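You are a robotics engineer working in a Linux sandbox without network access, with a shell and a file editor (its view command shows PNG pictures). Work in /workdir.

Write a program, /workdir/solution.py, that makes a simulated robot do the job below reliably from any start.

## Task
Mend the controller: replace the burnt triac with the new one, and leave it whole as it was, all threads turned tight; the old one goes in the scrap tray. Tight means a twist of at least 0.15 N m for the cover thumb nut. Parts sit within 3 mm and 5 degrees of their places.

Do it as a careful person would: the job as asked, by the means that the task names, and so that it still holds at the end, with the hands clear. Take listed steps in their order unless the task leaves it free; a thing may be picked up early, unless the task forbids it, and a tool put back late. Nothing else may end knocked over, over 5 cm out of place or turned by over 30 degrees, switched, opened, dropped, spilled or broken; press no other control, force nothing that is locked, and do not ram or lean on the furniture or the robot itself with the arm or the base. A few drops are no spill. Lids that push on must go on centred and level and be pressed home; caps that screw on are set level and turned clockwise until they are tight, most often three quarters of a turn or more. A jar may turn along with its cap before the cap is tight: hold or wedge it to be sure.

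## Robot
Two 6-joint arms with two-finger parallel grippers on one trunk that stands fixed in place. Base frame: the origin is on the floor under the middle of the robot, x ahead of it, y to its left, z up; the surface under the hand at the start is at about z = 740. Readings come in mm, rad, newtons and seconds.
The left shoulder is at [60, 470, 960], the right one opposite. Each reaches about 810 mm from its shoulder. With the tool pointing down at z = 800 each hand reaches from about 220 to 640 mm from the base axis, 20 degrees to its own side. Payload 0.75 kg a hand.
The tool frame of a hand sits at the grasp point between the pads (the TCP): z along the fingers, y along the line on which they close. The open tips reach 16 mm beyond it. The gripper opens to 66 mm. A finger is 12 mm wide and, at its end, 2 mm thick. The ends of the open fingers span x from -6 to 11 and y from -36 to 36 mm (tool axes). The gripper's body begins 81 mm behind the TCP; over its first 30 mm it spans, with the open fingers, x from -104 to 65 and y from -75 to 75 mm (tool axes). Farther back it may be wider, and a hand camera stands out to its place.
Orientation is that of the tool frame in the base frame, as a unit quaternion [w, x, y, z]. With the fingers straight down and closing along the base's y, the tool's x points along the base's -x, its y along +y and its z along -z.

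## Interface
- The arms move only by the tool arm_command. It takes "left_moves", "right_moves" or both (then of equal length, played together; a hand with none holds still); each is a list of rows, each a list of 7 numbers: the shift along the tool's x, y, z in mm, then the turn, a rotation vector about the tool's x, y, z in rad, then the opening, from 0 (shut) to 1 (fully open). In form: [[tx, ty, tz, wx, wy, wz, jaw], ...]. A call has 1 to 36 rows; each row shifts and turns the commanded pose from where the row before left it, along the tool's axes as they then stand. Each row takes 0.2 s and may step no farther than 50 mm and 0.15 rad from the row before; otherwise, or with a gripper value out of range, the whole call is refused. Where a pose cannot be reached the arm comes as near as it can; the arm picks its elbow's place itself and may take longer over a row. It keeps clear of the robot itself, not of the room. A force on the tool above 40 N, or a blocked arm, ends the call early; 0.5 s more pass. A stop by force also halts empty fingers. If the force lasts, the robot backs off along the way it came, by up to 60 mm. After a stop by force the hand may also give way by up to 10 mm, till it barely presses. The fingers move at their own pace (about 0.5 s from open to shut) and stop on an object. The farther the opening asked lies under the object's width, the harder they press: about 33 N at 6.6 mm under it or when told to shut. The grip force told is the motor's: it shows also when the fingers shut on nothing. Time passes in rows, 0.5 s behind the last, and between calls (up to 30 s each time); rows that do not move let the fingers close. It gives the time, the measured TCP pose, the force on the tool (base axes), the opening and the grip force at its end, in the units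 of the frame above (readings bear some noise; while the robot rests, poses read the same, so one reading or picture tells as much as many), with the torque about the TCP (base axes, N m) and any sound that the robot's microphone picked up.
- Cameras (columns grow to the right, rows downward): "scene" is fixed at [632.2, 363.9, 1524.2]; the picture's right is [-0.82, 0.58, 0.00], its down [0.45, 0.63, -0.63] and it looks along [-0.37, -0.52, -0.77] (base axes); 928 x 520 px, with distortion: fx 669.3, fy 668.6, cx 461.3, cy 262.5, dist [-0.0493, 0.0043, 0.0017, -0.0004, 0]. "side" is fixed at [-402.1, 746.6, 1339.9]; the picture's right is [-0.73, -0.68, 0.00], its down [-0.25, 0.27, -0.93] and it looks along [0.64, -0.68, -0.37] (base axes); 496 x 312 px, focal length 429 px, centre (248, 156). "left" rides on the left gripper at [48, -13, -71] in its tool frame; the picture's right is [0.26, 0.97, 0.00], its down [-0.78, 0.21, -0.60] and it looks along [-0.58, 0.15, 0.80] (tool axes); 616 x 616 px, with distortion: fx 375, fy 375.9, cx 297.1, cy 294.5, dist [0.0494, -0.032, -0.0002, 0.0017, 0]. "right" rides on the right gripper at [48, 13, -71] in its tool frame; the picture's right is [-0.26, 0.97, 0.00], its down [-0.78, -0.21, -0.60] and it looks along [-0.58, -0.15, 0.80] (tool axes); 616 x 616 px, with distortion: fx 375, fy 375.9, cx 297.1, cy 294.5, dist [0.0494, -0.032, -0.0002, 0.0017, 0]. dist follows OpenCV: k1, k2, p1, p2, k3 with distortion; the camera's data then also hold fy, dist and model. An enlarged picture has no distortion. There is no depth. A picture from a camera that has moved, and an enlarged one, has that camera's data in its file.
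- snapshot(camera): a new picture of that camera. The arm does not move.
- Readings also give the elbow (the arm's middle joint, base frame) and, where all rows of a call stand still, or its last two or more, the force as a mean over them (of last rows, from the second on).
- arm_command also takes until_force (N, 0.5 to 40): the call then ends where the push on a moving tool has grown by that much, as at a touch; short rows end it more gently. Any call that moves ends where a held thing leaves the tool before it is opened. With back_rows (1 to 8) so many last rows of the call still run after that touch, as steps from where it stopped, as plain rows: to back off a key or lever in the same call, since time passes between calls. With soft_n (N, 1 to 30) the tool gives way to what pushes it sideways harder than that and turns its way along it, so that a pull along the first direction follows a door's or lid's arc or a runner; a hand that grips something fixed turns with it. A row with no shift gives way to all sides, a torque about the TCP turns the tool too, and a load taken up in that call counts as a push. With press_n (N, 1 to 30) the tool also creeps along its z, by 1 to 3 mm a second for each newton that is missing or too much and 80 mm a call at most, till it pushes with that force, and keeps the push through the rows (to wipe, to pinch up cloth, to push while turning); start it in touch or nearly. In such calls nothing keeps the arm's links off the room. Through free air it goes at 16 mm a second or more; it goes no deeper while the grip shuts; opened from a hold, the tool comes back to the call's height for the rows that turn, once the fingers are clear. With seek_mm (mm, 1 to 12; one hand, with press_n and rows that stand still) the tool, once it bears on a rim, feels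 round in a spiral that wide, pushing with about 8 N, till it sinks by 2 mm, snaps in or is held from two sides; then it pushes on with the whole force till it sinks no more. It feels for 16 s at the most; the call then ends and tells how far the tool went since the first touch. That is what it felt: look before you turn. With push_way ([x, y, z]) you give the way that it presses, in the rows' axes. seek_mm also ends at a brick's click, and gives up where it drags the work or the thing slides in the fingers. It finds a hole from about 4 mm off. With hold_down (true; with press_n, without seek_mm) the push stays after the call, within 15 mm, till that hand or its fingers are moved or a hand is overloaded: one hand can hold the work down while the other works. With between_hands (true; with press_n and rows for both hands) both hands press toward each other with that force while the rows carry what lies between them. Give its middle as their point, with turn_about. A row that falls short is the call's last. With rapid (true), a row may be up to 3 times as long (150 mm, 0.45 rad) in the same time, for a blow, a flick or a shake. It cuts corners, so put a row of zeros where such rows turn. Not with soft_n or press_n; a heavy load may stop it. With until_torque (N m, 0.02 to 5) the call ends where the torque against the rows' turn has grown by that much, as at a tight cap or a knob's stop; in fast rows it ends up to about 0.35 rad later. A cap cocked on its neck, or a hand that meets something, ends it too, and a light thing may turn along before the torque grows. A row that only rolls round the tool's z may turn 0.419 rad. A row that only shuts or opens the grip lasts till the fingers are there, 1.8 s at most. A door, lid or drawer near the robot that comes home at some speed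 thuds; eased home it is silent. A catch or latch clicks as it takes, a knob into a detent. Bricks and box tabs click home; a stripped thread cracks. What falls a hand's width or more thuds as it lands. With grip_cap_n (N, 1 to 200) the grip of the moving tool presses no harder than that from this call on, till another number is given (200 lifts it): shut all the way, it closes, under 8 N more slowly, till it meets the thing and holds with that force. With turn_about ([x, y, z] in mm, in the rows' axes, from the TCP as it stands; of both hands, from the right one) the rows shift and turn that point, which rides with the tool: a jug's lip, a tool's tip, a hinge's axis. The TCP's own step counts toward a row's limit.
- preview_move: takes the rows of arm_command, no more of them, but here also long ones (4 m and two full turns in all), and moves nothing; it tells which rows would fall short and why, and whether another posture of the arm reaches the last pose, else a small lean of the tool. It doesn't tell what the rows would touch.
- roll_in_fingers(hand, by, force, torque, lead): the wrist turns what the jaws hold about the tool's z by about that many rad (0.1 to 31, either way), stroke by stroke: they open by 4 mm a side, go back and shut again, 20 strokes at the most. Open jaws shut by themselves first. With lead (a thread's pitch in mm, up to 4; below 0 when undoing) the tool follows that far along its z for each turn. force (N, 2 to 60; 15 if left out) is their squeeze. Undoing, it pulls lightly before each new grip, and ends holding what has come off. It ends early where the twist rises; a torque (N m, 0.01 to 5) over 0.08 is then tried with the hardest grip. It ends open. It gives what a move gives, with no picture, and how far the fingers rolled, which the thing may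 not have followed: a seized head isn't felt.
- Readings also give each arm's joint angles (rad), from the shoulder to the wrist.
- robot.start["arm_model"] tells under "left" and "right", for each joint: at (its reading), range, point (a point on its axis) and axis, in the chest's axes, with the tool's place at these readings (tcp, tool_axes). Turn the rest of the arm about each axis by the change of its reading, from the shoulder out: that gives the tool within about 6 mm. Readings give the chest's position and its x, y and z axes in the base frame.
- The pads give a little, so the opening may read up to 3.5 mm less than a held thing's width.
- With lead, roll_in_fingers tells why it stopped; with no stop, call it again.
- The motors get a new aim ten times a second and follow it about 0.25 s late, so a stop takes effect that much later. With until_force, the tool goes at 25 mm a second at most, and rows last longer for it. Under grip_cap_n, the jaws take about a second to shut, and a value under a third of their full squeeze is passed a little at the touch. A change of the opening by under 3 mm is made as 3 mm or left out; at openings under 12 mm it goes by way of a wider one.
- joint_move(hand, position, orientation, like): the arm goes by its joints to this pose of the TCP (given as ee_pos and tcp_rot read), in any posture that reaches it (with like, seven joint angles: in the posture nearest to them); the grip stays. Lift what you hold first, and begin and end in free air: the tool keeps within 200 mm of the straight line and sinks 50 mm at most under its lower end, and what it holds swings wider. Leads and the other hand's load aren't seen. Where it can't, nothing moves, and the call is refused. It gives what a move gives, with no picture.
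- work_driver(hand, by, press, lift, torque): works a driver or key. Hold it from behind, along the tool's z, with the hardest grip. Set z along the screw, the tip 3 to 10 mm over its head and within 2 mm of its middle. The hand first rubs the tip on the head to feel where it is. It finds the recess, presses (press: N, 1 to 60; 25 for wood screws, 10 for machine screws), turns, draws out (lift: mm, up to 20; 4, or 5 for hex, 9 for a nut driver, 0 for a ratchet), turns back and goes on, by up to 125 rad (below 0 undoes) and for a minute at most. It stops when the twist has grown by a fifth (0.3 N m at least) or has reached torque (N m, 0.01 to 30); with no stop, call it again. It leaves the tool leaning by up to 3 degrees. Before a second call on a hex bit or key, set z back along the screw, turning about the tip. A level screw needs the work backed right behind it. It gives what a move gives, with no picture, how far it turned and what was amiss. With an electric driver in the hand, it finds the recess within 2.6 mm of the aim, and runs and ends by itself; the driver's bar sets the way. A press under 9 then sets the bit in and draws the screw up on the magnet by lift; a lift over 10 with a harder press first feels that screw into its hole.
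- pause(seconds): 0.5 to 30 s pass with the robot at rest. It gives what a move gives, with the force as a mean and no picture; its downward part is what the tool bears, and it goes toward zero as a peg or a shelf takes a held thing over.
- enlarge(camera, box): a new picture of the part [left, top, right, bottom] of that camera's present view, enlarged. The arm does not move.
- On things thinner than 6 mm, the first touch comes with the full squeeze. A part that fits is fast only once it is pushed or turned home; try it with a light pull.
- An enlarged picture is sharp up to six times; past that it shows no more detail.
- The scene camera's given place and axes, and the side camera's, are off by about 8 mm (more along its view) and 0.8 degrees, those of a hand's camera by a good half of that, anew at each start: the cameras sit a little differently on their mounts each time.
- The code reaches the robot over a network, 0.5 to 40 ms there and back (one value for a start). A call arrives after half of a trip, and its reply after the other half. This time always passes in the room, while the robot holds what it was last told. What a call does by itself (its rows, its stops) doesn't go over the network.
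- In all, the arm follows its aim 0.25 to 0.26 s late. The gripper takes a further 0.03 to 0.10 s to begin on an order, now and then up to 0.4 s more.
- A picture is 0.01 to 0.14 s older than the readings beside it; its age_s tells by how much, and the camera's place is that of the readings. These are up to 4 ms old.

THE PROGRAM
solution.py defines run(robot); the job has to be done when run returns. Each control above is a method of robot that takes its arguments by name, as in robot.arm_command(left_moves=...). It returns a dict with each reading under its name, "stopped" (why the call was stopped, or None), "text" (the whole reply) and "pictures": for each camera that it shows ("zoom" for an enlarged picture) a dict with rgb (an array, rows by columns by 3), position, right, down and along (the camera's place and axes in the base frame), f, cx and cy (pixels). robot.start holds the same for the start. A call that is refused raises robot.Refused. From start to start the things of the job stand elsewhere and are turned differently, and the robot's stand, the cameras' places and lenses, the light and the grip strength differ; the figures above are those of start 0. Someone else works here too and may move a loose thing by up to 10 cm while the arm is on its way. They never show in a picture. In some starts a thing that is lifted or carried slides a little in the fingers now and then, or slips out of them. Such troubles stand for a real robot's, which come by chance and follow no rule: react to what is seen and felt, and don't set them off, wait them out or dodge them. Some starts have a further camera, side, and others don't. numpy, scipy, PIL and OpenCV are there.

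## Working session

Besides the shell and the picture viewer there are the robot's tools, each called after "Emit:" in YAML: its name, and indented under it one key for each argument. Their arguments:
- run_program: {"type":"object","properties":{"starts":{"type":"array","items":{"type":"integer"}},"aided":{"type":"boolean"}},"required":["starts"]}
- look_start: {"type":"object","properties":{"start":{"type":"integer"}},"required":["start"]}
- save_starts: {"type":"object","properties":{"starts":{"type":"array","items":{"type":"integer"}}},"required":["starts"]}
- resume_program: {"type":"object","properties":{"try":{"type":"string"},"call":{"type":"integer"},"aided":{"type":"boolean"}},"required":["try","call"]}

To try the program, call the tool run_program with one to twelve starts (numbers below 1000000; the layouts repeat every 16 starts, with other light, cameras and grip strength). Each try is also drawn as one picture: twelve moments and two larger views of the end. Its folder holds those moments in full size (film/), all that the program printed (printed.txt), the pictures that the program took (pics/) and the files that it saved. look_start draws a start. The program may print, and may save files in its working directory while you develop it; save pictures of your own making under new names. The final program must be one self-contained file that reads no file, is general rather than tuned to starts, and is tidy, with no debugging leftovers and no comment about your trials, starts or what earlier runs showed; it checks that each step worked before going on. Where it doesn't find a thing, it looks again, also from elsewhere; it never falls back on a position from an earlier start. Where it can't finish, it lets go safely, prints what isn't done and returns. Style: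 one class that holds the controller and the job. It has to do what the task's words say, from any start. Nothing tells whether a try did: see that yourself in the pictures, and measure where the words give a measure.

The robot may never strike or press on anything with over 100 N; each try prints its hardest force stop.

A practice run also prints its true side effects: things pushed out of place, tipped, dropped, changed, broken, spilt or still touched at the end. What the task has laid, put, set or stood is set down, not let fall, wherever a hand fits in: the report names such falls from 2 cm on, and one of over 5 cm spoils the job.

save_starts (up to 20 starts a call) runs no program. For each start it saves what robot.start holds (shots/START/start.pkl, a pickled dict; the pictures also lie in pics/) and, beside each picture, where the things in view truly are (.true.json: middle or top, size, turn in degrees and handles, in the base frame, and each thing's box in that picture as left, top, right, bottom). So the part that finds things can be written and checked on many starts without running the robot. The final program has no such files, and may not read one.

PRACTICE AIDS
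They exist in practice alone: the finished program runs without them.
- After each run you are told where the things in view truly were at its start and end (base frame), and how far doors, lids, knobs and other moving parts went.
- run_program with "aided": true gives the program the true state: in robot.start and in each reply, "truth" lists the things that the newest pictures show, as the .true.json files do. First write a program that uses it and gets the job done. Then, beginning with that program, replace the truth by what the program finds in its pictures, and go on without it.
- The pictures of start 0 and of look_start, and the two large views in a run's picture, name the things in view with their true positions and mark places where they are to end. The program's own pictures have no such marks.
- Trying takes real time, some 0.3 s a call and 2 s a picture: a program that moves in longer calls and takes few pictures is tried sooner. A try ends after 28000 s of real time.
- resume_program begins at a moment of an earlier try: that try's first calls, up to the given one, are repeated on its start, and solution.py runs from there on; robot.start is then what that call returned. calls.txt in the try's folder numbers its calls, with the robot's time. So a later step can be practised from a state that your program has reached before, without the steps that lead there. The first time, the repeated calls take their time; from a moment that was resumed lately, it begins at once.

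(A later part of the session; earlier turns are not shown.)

```bash
cd /workdir; cat e9.py | cut -c1-230; ls runs/011_start0 runs/012_start0; tail -n +1 runs/011_start0/printed.txt | cut -c1-200 | grep -v settled | head -40; sed -n '/^def run/,$p' runs/011_start0/solution.py | cut -c1-220; cat runs/028_start0/printed.txt | cut -c1-160 | head -40
```

```text
def run(robot):
    m = restore(robot, BLOB)
    a, b = m.right, m.left
    def at(p, yaw, lean=(0,0,0)): return m.box @ tool_at(p, yaw, lean)
    def left_at(z): return at([0, 12, z], np.pi/2, (-0.78, 0, 0)) @ pose([-8, 0, -TIP])
    held = inverse(m.tool(a)) @ m.box @ pose([0, SHAFT, KNOB_FOOT])
    def knob_at(p): return m.box @ pose(p) @ inverse(held)
    q = solve(a, pose([0,0,1]) @ m.tool(a), a.q); ways = np.sign(q - a.q)
    for F in (0, 3, 6, 9, 12, 15, 18, 22):
        m.play(a, [m.aim_for(a, q, ways, np.array([0, 0, F]))] * 3); show(m, a, 'pull %d' % F)
        if m.tool(a)[2,3] > knob_at([0,SHAFT,KNOB_FOOT+3])[2,3]: break
    m.move(a, knob_at([0, SHAFT, 85]), step=10); show(m, a)
    m.move(b, left_at(60), left_at(130) , tool_at([330, 230, 1000]))
    m.move(a, knob_at([-95, -140, 85]), knob_at([-95, -140, 8])); m.settle(a, knob_at([-95, -140, 8]))
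    m.look(a)
    q = solve(a, knob_at([-95, -140, -1]), a.q); ways = np.sign(q - a.q)
    for F in (0, 3):
        m.play(a, [m.aim_for(a, q, ways, np.array([0, 0, -F]))] * 3); show(m, a, 'set %d' % F); log(apply(inverse(m.box), (m.tool(a)@held)[:3,3]))
    m.play(a, [m.aim_for(a, a.q, 0*ways)] * 2)
    m.grip(a, 48); m.move(a, knob_at([-95, -140, 90]))
    def nut_at(z, y=-66): return at([0, y, z + TIP], 0.5) @ pose([-2.5, 0, 0])
    m.move(a, nut_at(110), nut_at(85), opening=38)
    v = m.look(a)
    def shape(eye): return np.vstack([cover_outline(eye)] + [moved(nut_outline, pose([0, y, COVER_TOP]))(eye) for y in STUDS])
    f = locate(v, shape, m.box, [3,3,3,.01,.01,.02]); log('box', f.fit, f.seen, pose_gap(m.box, f.pose))
    m.box = flat(apply(f.pose,[0,-66,50]), yaw_of(f.pose)) @ pose([0,66,-50])
    m.move(a, nut_at(48), step=10); m.settle(a, nut_at(48)); m.look(a)
    checkpoint(m, 'nut')
    for k in range(4):
        r = m.call('roll_in_fingers', hand='right', by=-3.0, lead=-1.0, force=30); show(m, a, 'roll')
        log({k: v for k, v in r.items() if k[:5] not in ('left_', 'right', 'chest', 'text')})
        m.look(a)
runs/011_start0:
calls.txt
ck_knob.pkl
film
film.png
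pics
printed.txt
solution.py
views.pkl

runs/012_start0:
calls.txt
ck_nut.pkl
film
film.png
pics
printed.txt
solution.py
views.pkl
[42] box 0.898 0.363 [-0.47 -1.28 -2.25 -0.   -0.   -0.01]
[47] hover l p [449.82 -71.65 811.59] rot [-34.93  35.03  85.3 ] F [-0.5  0.6 -0.2] M [ 0.02 -0.08  0.01] w 0.000 25.100  
[48] press 0 l p [451.5  -73.18 810.5 ] rot [-35.83  35.28  85.22] F [-4.6  6.   8.8] M [-0.03 -0.03  0.03] w 0.000 25.300  
[48]  lag [  1.87 -21.07 -16.08   2.04   6.19   8.55] tau [ 0.36 -4.43 -1.48  0.46  0.57 -0.  ] F [-3.86  4.34  8.01]
[49] press 4 l p [451.49 -73.38 810.4 ] rot [-35.72  35.33  85.19] F [-3.4  5.1 13.5] M [-0.08  0.06  0.02] w 0.000 25.000  
[49]  lag [  1.87 -28.95 -24.61  19.62   6.9    8.56] tau [ 0.27 -7.46 -2.96  0.91  0.63  0.06] F [-4.54  5.55 12.99]
[50] press 8 l p [451.5  -73.48 810.4 ] rot [-36.07  34.49  84.26] F [-0.8  0.4 15.3] M [-0.14  0.07 -0.02] w 0.000 25.300  
[50]  lag [  3.87 -40.81 -29.14  29.2   -0.4   -4.43] tau [ -0.01 -10.58  -5.84   1.5   -0.39   0.04] F [-0.65  0.97 16.29]
[51] press 14 l p [451.42 -73.58 810.31] rot [-36.11  33.97  84.  ] F [ 0.7 -1.  22.8] M [-0.22  0.08 -0.02] w 0.000 25.500  
[51]  lag [  6.87 -57.6  -38.94  44.58  -5.34  -0.41] tau [  0.42 -14.84  -8.57   2.2   -0.79   0.05] F [-0.26 -0.68 22.37]
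[52] press 20 l p [451.31 -73.58 810.3 ] rot [-36.11  33.09  83.57] F [-0.9 -1.7 28.4] M [-0.31  0.06 -0.02] w 0.000 25.600  
[52]  lag [  8.87 -73.39 -46.73  55.96 -12.28  -0.39] tau [  0.75 -19.14 -11.42   2.86  -1.33   0.03] F [ 0.54 -2.64 28.34]
[53] press 26 l p [451.32 -73.6  810.31] rot [-36.07  32.83  83.13] F [ 0.3 -3.6 34.2] M [-0.38  0.13  0.05] w 0.000 25.200  
[53]  lag [ 10.87 -88.19 -56.52  78.33 -14.23  -4.37] tau [  1.   -23.68 -14.06   3.61  -1.61   0.14] F [ 0.34 -3.18 35.2 ]
[55] 9
right_grip_force: 0.1
right_joint angles: [0.581, 0.475, 0.0, 1.511, 0.426, 0.977, 1.936]
right_elbow: [218.9, -365.9, 1199.0]
right joints allow a turn about the tool's z of: [1.047, -4.887]
chest position: [-0.5, -0.2, 959.8]
chest axes: [[1.0, 0.0, 0.0005], [0.0, 1.0, 0.0], [-0.0005, 0.0, 1.0]]
[57] box 0.730 0.673 [ 1.62  0.21 -3.31 -0.   -0.01 -0.  ]
[62] 9
right_grip_force: 0.2
right_joint angles: [0.583, 0.613, 0.0, 1.581, 0.497, 0.785, 1.834]
right_elbow: [245.0, -348.0, 1170.9]
right joints allow a turn about the tool's z of: [1.222, -4.887]
chest position: [-0.5, -0.2, 959.8]
chest axes: [[1.0, 0.0, 0.0005], [0.0, 1.0, 0.0], [-0.0005, 0.0, 1.0]]
[66] gripped r p [ 451.05 -135.07  815.31] rot [ 18.27  18.02 -88.67] F [ 1.  -0.5 -1.1] M [ 0.02  0.18 -0.08] w 32.400 33.100  
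[66] CHECKPOINT knob t 65.000
[67] pull 0 r p [ 450.97 -134.96  815.33] rot [ 18.1   17.84 -89.05] F [ 1.7  1.5 -5.1] M [ 0.1   0.08 -0.02] w 32.400 33.000  
[67]  lag [-2.22 15.26 10.95 -1.92 -5.97  2.39] tau [-0.07  1.56  0.12  0.05 -0.39  0.05] F [ 2.17  1.74 -3.85]
[68] pull 3 r p [ 450.78 -134.85  815.45] rot [ 18.    17.84 -88.89] F [  2.7   3.6 -12.1] M [-0.08 -0.09 -0.08] w 32.400 33.000  
[68]  lag [ -0.22  21.01  14.75 -11.22  -4.41   2.4 ] tau [ 0.14  5.89  2.65 -0.54 -0.26  0.04] F [  1.59   1.95 -12.37]
[69] pull 6 r p [ 451.28 -134.36  820.11] rot [ 18.21  18.27 -88.99] F [-3.1 -3.7 -3.7] M [-0.03 -0.01  0.01] w 32.400 33.100  
[69]  lag [ -4.22  19.76  12.44 -14.52   9.14   2.4 ] tau [-0.76  2.23  2.39 -0.63  0.69 -0.01] F [-2.28 -3.97 -3.24]
[70] pull 9 r p [ 451.27 -134.26  820.51] rot [ 18.19  18.4  -89.05] F [-4.  -4.4 -5.8] M [-0.08  0.02  0.05] w 32.400 33.100  
[70]  lag [ -4.22  25.51  16.23 -20.82  10.7    2.4 ] tau [-0.85  3.52  3.45 -0.89  0.96 -0.04] F [-2.99 -4.93 -5.36]
[71] pull 12 r p [ 451.33 -134.51  821.85] rot [ 18.44  19.05 -89.38] F [-2.1 -5.1 -5.5] M [-0.19  0.09  0.08] w 32.400 32.500  
def run(robot):
    m = restore(robot, BLOB)
    a, b = m.right, m.left
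    def at(p, yaw, lean): return m.box @ tool_at(p, yaw, lean)
    def left_at(z): return at([0, 12, z], np.pi/2, (-0.78, 0, 0)) @ pose([-8, 0, -TIP])
    def right_at(z): return at([0, SHAFT, z], -np.pi/2, (0.4, 0, 0)) @ pose([-3, 0, -TIP])
    m.move(b, left_at(130), opening=0); m.move(b, left_at(70))
    v = m.look(b)
    f = locate(v, closed_outline, m.box, [3,3,3,.01,.01,.02]); log('box', f.fit, f.seen, pose_gap(m.box, f.pose))
    m.move(b, left_at(52)); m.settle(b, left_at(52)); show(m, b, 'hover')
    q = solve(b, left_at(44), b.q); ways = np.sign(q - b.q)
    for F in (0, 4, 8, 14, 20, 26):
        m.play(b, [m.aim_for(b, q, ways, np.array([0, 0, -F]))] * 3); show(m, b, 'press %d' % F); torques(m, b)
    m.look(b)
    m.move(a, right_at(130), opening=48); log(m.reply['text'][-300:]); m.move(a, right_at(80))
    v = m.look(a)
    f = locate(v, closed_outline, m.box, [3,3,3,.01,.01,.02]); log('box', f.fit, f.seen, pose_gap(m.box, f.pose))
    m.box = flat(apply(f.pose,[0,SHAFT,50]), yaw_of(f.pose)) @ pose([0,-SHAFT,-50])
    m.move(a, right_at(52), step=10); m.settle(a, right_at(52)); log(m.reply['text'][-300:])
    m.look(a); m.call('snapshot', camera='scene'); m.call('snapshot', camera='side')
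    m.grip(a, 0); show(m,a,'gripped')
    checkpoint(m, 'knob')
    q = solve(a, pose([0,0,1]) @ m.tool(a), a.q); ways = np.sign(q - a.q)
    for F in (0, 3, 6, 9, 12, 15, 18, 22):
        m.play(a, [m.aim_for(a, q, ways, np.array([0, 0, F]))] * 3); show(m, a, 'pull %d' % F); torques(m, a)
        if m.tool(a)[2,3] > right_at(60)[2,3]: break
    show(m, b)
    m.look(a); m.call('snapshot', camera='scene')
[473] 0 cmd 0.060 q 0.054 M [0.01 0.11 0.22] [ 0.3 -0.8  2. ] 22.300
[474] 1 cmd 0.120 q 0.119 M [ 0.12 -0.03  0.27] [-1.5 -2.   0.3] 22.300
[475] 2 cmd 0.180 q 0.178 M [-0.02  0.07  0.34] [ 1.2 -0.4  1. ] 22.300
[476] [('cover th', [441.0, -162.0, 801.0], 126.0), ('controll', [441.0, -96.0, 781.0], -90.0)]
[477] 3 cmd 0.240 q 0.238 M [-0.03  0.08  0.35] [ 1.  -0.9  0.8] 22.300
[478] 4 cmd 0.300 q 0.294 M [ 0.03 -0.06  0.37] [-1.8 -2.3 -0.4] 22.300
[479] 5 cmd 0.360 q 0.356 M [ 0.07 -0.01  0.34] [-2.  -2.8  0. ] 22.300
[480] [('cover th', [437.0, -161.0, 801.0], 122.0), ('controll', [439.0, -95.0, 781.0], -92.0)]
[481] 6 cmd 0.420 q 0.416 M [0.07 0.02 0.06] [-2.5 -2.5 -0.2] 22.300
[482] 7 cmd 0.480 q 0.484 M [ 0.06 -0.05  0.08] [-2.  -1.6  0.5] 22.000
[483] 8 cmd 0.540 q 0.538 M [ 0.05 -0.03  0.18] [-2.8 -2.4  0.2] 22.000
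[484] [('cover th', [436.0, -161.0, 801.0], 122.0), ('controll', [439.0, -95.0, 781.0], -92.0)]
[485] 9 cmd 0.600 q 0.597 M [ 0.09 -0.04  0.23] [-2.5 -3.1 -0.3] 21.600
[486] 10 cmd 0.660 q 0.657 M [0.04 0.   0.26] [-2.1 -2.7  3.9] 21.600
[487] !! stopped in row 1 (right hand): the held thing left the tool; the commanded pose is now the measured one []
[487] 11 cmd 0.720 q 0.733 M [-0.04  0.    0.03] [ 0.5 -2.3 -1. ] 0.000
[488] [('cover th', [433.0, -158.0, 801.0], 121.0), ('controll', [437.0, -92.0, 781.0], -93.0)]
[489] 12 cmd 0.780 q 0.787 M [-0.02  0.01  0.08] [0.8 0.6 0. ] 0.000
[490] 13 cmd 0.840 q 0.847 M [ 0.02 -0.01  0.04] [-0.1 -0.5 -1. ] 0.000
[491] 14 cmd 0.900 q 0.904 M [-0.04  0.05  0.03] [ 2.4  1.1 -0.2] 0.000
[492] [('cover th', [433.0, -158.0, 801.0], 121.0), ('controll', [437.0, -92.0, 781.0], -93.0)]
[493] 15 cmd 0.960 q 0.964 M [-0.05  0.01  0.09] [0.9 1.4 0.7] 0.000
[494] 16 cmd 1.020 q 1.027 M [-0.01  0.01  0.07] [-0.1 -0.3  0.3] 0.000
[495] 17 cmd 1.080 q 1.089 M [0.02 0.04 0.07] [ 0.9 -0.5 -0.8] 0.000
[496] [('cover th', [433.0, -158.0, 801.0], 121.0), ('controll', [437.0, -92.0, 781.0], -93.0)]
[497] 18 cmd 1.140 q 1.147 M [ 0.03 -0.01  0.06] [ 0.2 -0.6 -0.1] 0.000
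[498] 19 cmd 1.200 q 1.206 M [-0.01 -0.01  0.01] [ 0.4 -0.2  0.3] 0.000
[499] 20 cmd 1.260 q 1.271 M [0.02 0.05 0.05] [ 0.  -0.4  0.6] 0.000
[500] [('cover th', [433.0, -158.0, 801.0], 121.0), ('controll', [437.0, -92.0, 781.0], -93.0)]
[501] 21 cmd 1.320 q 1.328 M [-0.02  0.08  0.03] [0.  0.3 0.7] 0.000
```

View /workdir/start0/pics/000_scene.png

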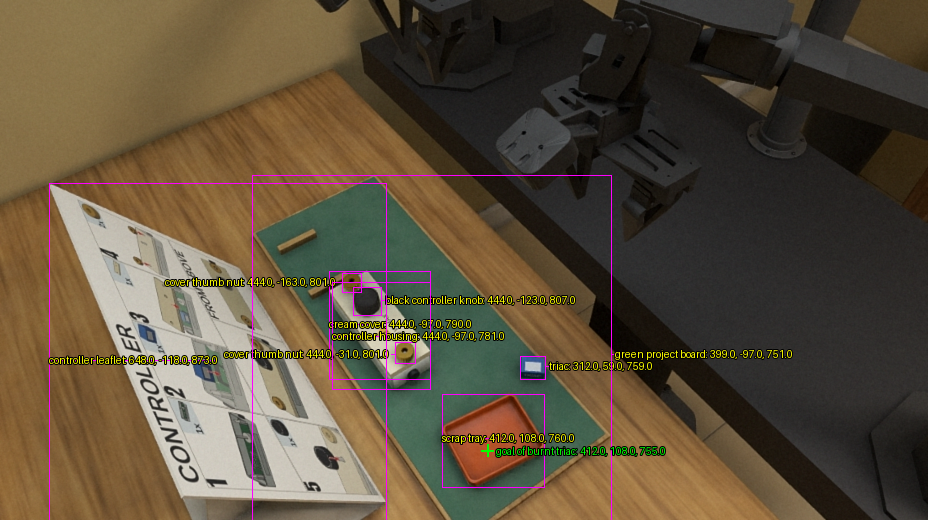

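```bash
cd /workdir; for r in 024 025 026; do echo "## $r"; grep -v '^left_\|^right_' runs/${r}_start0/printed.txt | cut -c1-170 | tail -32; done; echo; grep -v '^left_\|^right_' runs/022_start0/printed.txt | cut -c1-150 | head -30
```

```text
## 024
[343] controller 0.903 0.518 [-0.14  0.46 -0.12  0.15  0.15 -0.44]
[349] settled 3 [ 0.11 -0.12 -0.44  4.98 -3.44  1.8 ]
[349] CHECKPOINT hover t 428.600
[350] down 21 [-0.27  0.41 21.07 -0.05  0.03 -0.11] [0.2 1.4 0.5] 56.900
[351] down 13 [ 0.45  0.28 18.08  0.04 -0.05  0.51] [-1.8 -2.1  5.6] 56.900
[352] down 6 [ 0.92  0.07  6.52  0.23 -0.1   0.25] [-0.2  0.9  1.1] 56.900
[353] down 0 [ 0.88 -0.18  1.91  0.15 -0.01  0.14] [-0.6 -0.6  4.8] 56.900
[354] push [ 1.01 -0.17  1.91  0.23 -0.1   0.14] [-2.6 -2.   7.9] 56.900
[355] hold cover 1.000 0.717 [ 0.03  0.01 -0.03 -0.01  0.18  0.02]
[359] controller 1.000 0.785 [ 0.2  -0.01  2.1  -0.08 -0.17  0.08]
[359]    T cream cover [441.0, -96.0, 790.0] -90.000 0
[359]    T cover thumb nut [350.0, -129.0, 757.0] 176.000 0
[359]    T cover thumb nut [351.0, -177.0, 757.0] 119.000 0
[359]    T controller housing [441.0, -97.0, 781.0] -90.000 0
[359] CHECKPOINT covered t 437.800
[361] sight right nut 0.460 1.000 [ 8.22  1.39  0.14 -0.14  0.02  0.  ]
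[363]   spot right nut [ 358.3  -180.26] 23.539 23.704 0.779 1.000
[363] found right nut [ 357.29 -179.89  758.22] [-0.   -0.   74.65]
Traceback (most recent call last):
  File "solution.py", line 1379, in run
    m.take(a, nut, tips_at([0,0,-2.5], 0, 0, 0))
    ~~~~~~^^^^^^^^^^^^^^^^^^^^^^^^^^^^^^^^^^^^^^
  File "solution.py", line 1179, in take
    self.approach(arm, thing, grasp, min(width + 14, FULL_OPENING))
    ~~~~~~~~~~~~~^^^^^^^^^^^^^^^^^^^^^^^^^^^^^^^^^^^^^^^^^^^^^^^^^^
  File "solution.py", line 1155, in approach
    raise RuntimeError('the %s was not where it had been' % thing.name)
RuntimeError: the right nut was not where it had been
## 025
## 026
[361] sight right nut 0.857 1.000 [-1.08 -0.04 -0.8   0.02  0.06  0.  ]
[362] settled 0 [ 0.37  0.37  0.11  1.61 -2.93 -1.6 ]
[364] settled 1 [-0.12  0.48 -0.08 -0.03  2.48 -1.62]
[366] gripped 22.700
[369] centred [ 0.75  0.   13.89]
[371] hold right nut 0.928 0.821 [ 0.96 -0.   -1.11  0.   -0.08  0.  ]
[373] hold right nut 0.913 0.821 [ 1.02  0.   -1.19  0.05  0.14 -0.  ]
[374] controller 0.995 0.675 [1.26 0.87 0.21 0.03 0.02 0.02]
[379] settled 4 [ 0.43 -0.21  0.72 -7.43 -8.26  0.29]
[379] CHECKPOINT nut t 457.100
[380] down [-0.04 -0.42  5.01 -0.08  0.22 -0.07] [-0.7 -1.1  4.5] [ 0.03 -0.11  0.05] 22.700 -0.920
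[381] push [-0.21 -0.44  5.01 -0.2   0.12 -0.1 ] [1.7 0.4 2.9] [-0.01 -0.08  0.03] 22.700 -0.918
[382]    T cover thumb nut [350.0, -129.0, 757.0] 176.000 0
[382]    T cover thumb nut [441.0, -162.0, 807.0] 118.000 0
[382] CHECKPOINT on t 459.500
[383] roll [ -0.    -0.59   4.93  -0.09  -0.08 -44.79] [3.1 1.8 1.1] [0.02 0.1  0.1 ] 22.700 -0.134
[384] roll [  0.42  -1.04   4.73   0.11  -0.28 -90.62] [ 2.7 -0.5  0.8] [0.17 0.05 0.08] 22.700 0.670
[385] roll [   0.01   -1.57    4.61   -0.14   -0.39 -136.74] [ 1.8 -0.8  2.8] [0.15 0.04 0.06] 22.700 1.477
[386] roll [ -0.41  -1.79   4.39   0.39   0.62 175.92] [ 0.  -1.7  2.5] [0.06 0.11 0.03] 22.700 2.274
[387] hold right nut 0.845 0.845 [ 1.19 -0.01 -1.29 -0.05  0.57  0.  ]
[387]    T cover thumb nut [350.0, -129.0, 757.0] 176.000 0
[387]    T cover thumb nut [441.0, -162.0, 807.0] -65.000 0
[387]    T controller housing [441.0, -96.0, 781.0] -90.000 0
[391]    T cover thumb nut [350.0, -129.0, 757.0] 176.000 0
[391]    T cover thumb nut [441.0, -162.0, 807.0] -65.000 0
[391]    T controller housing [441.0, -96.0, 781.0] -90.000 0
[391] CHECKPOINT off t 467.100

[310] controller 0.991 0.403 [-0.09 -0.77 -1.18  0.04 -0.2   0.04]
[317] settled 6 [  0.77  -1.4    0.17 -11.96  -4.42   7.3 ]
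[317] CHECKPOINT hover t 396.100
[317] hover [-0.77  1.4   8.83  0.68  0.25 -0.42] [-2.7  3.8 -0.6] 14.800 
[318] down [ 0.08 -0.19  3.46  0.1   0.42  0.08] [-1.6  3.   6.3] 14.800 
[318]    T triac [441.0, -68.0, 773.0] -90.000 0
[318]    T burnt triac [412.0, 112.0, 766.0] -91.000 0
[319] push 4 [ 0.34 -0.18  3.22 -0.25  0.25 -0.24] [-0.4  2.7 12. ] 14.800 
[319] 163.0, -406.1, 1241.1] | left joints allow a turn about the tool's z of: [5.061, -0.873] | chest position: [-0.3, -0.1, 959.8] | chest axes: [[1
[320] push 8 [ 0.42 -0.24  3.19 -0.08  0.15  0.  ] [-0.4  3.9 16.7] 14.800 
[320] [163.0, -406.1, 1241.1] | left joints allow a turn about the tool's z of: [5.061, -0.873] | chest position: [-0.4, 0.0, 959.8] | chest axes: [[1
[321] push 14 [ 0.32 -0.22  3.04 -0.29 -0.1  -0.21] [-1.8  3.5 19.9] 14.800 
[321] 163.0, -406.1, 1241.1] | left joints allow a turn about the tool's z of: [5.061, -0.873] | chest position: [-0.4, -0.1, 959.8] | chest axes: [[1
[322] push 20 [ 0.45 -0.25  3.1  -0.13 -0.06 -0.13] [-2.1  2.7 23.3] 14.800 
[322] 163.0, -406.1, 1241.1] | left joints allow a turn about the tool's z of: [5.061, -0.873] | chest position: [-0.4, -0.1, 959.8] | chest axes: [[1
[323] !! None ['heard: snap']
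[323] push 28 [-0.09  0.15  1.98 -0.09 -0.26 -0.02] [ 1.9 -1.2 32.8] 14.800 
[323] 1, 1241.1] | left joints allow a turn about the tool's z of: [5.061, -0.873] | chest position: [-0.6, -0.1, 959.8] | chest axes: [[1.0, 0.0, 0.0
[324]    T triac [441.0, -67.0, 772.0] -91.000 0
[324]    T burnt triac [412.0, 112.0, 766.0] -91.000 0
[324]    T controller housing [441.0, -97.0, 781.0] -90.000 0
[325] hold new triac 0.641 0.684 [ 0.05  0.22 -0.28 -0.03 -0.68 -0.1 ]
[329]    T triac [441.0, -67.0, 772.0] -90.000 0
[329]    T burnt triac [412.0, 112.0, 766.0] -91.000 0
[329]    T controller housing [440.0, -97.0, 781.0] -90.000 0
[329] CHECKPOINT in t 406.600
```

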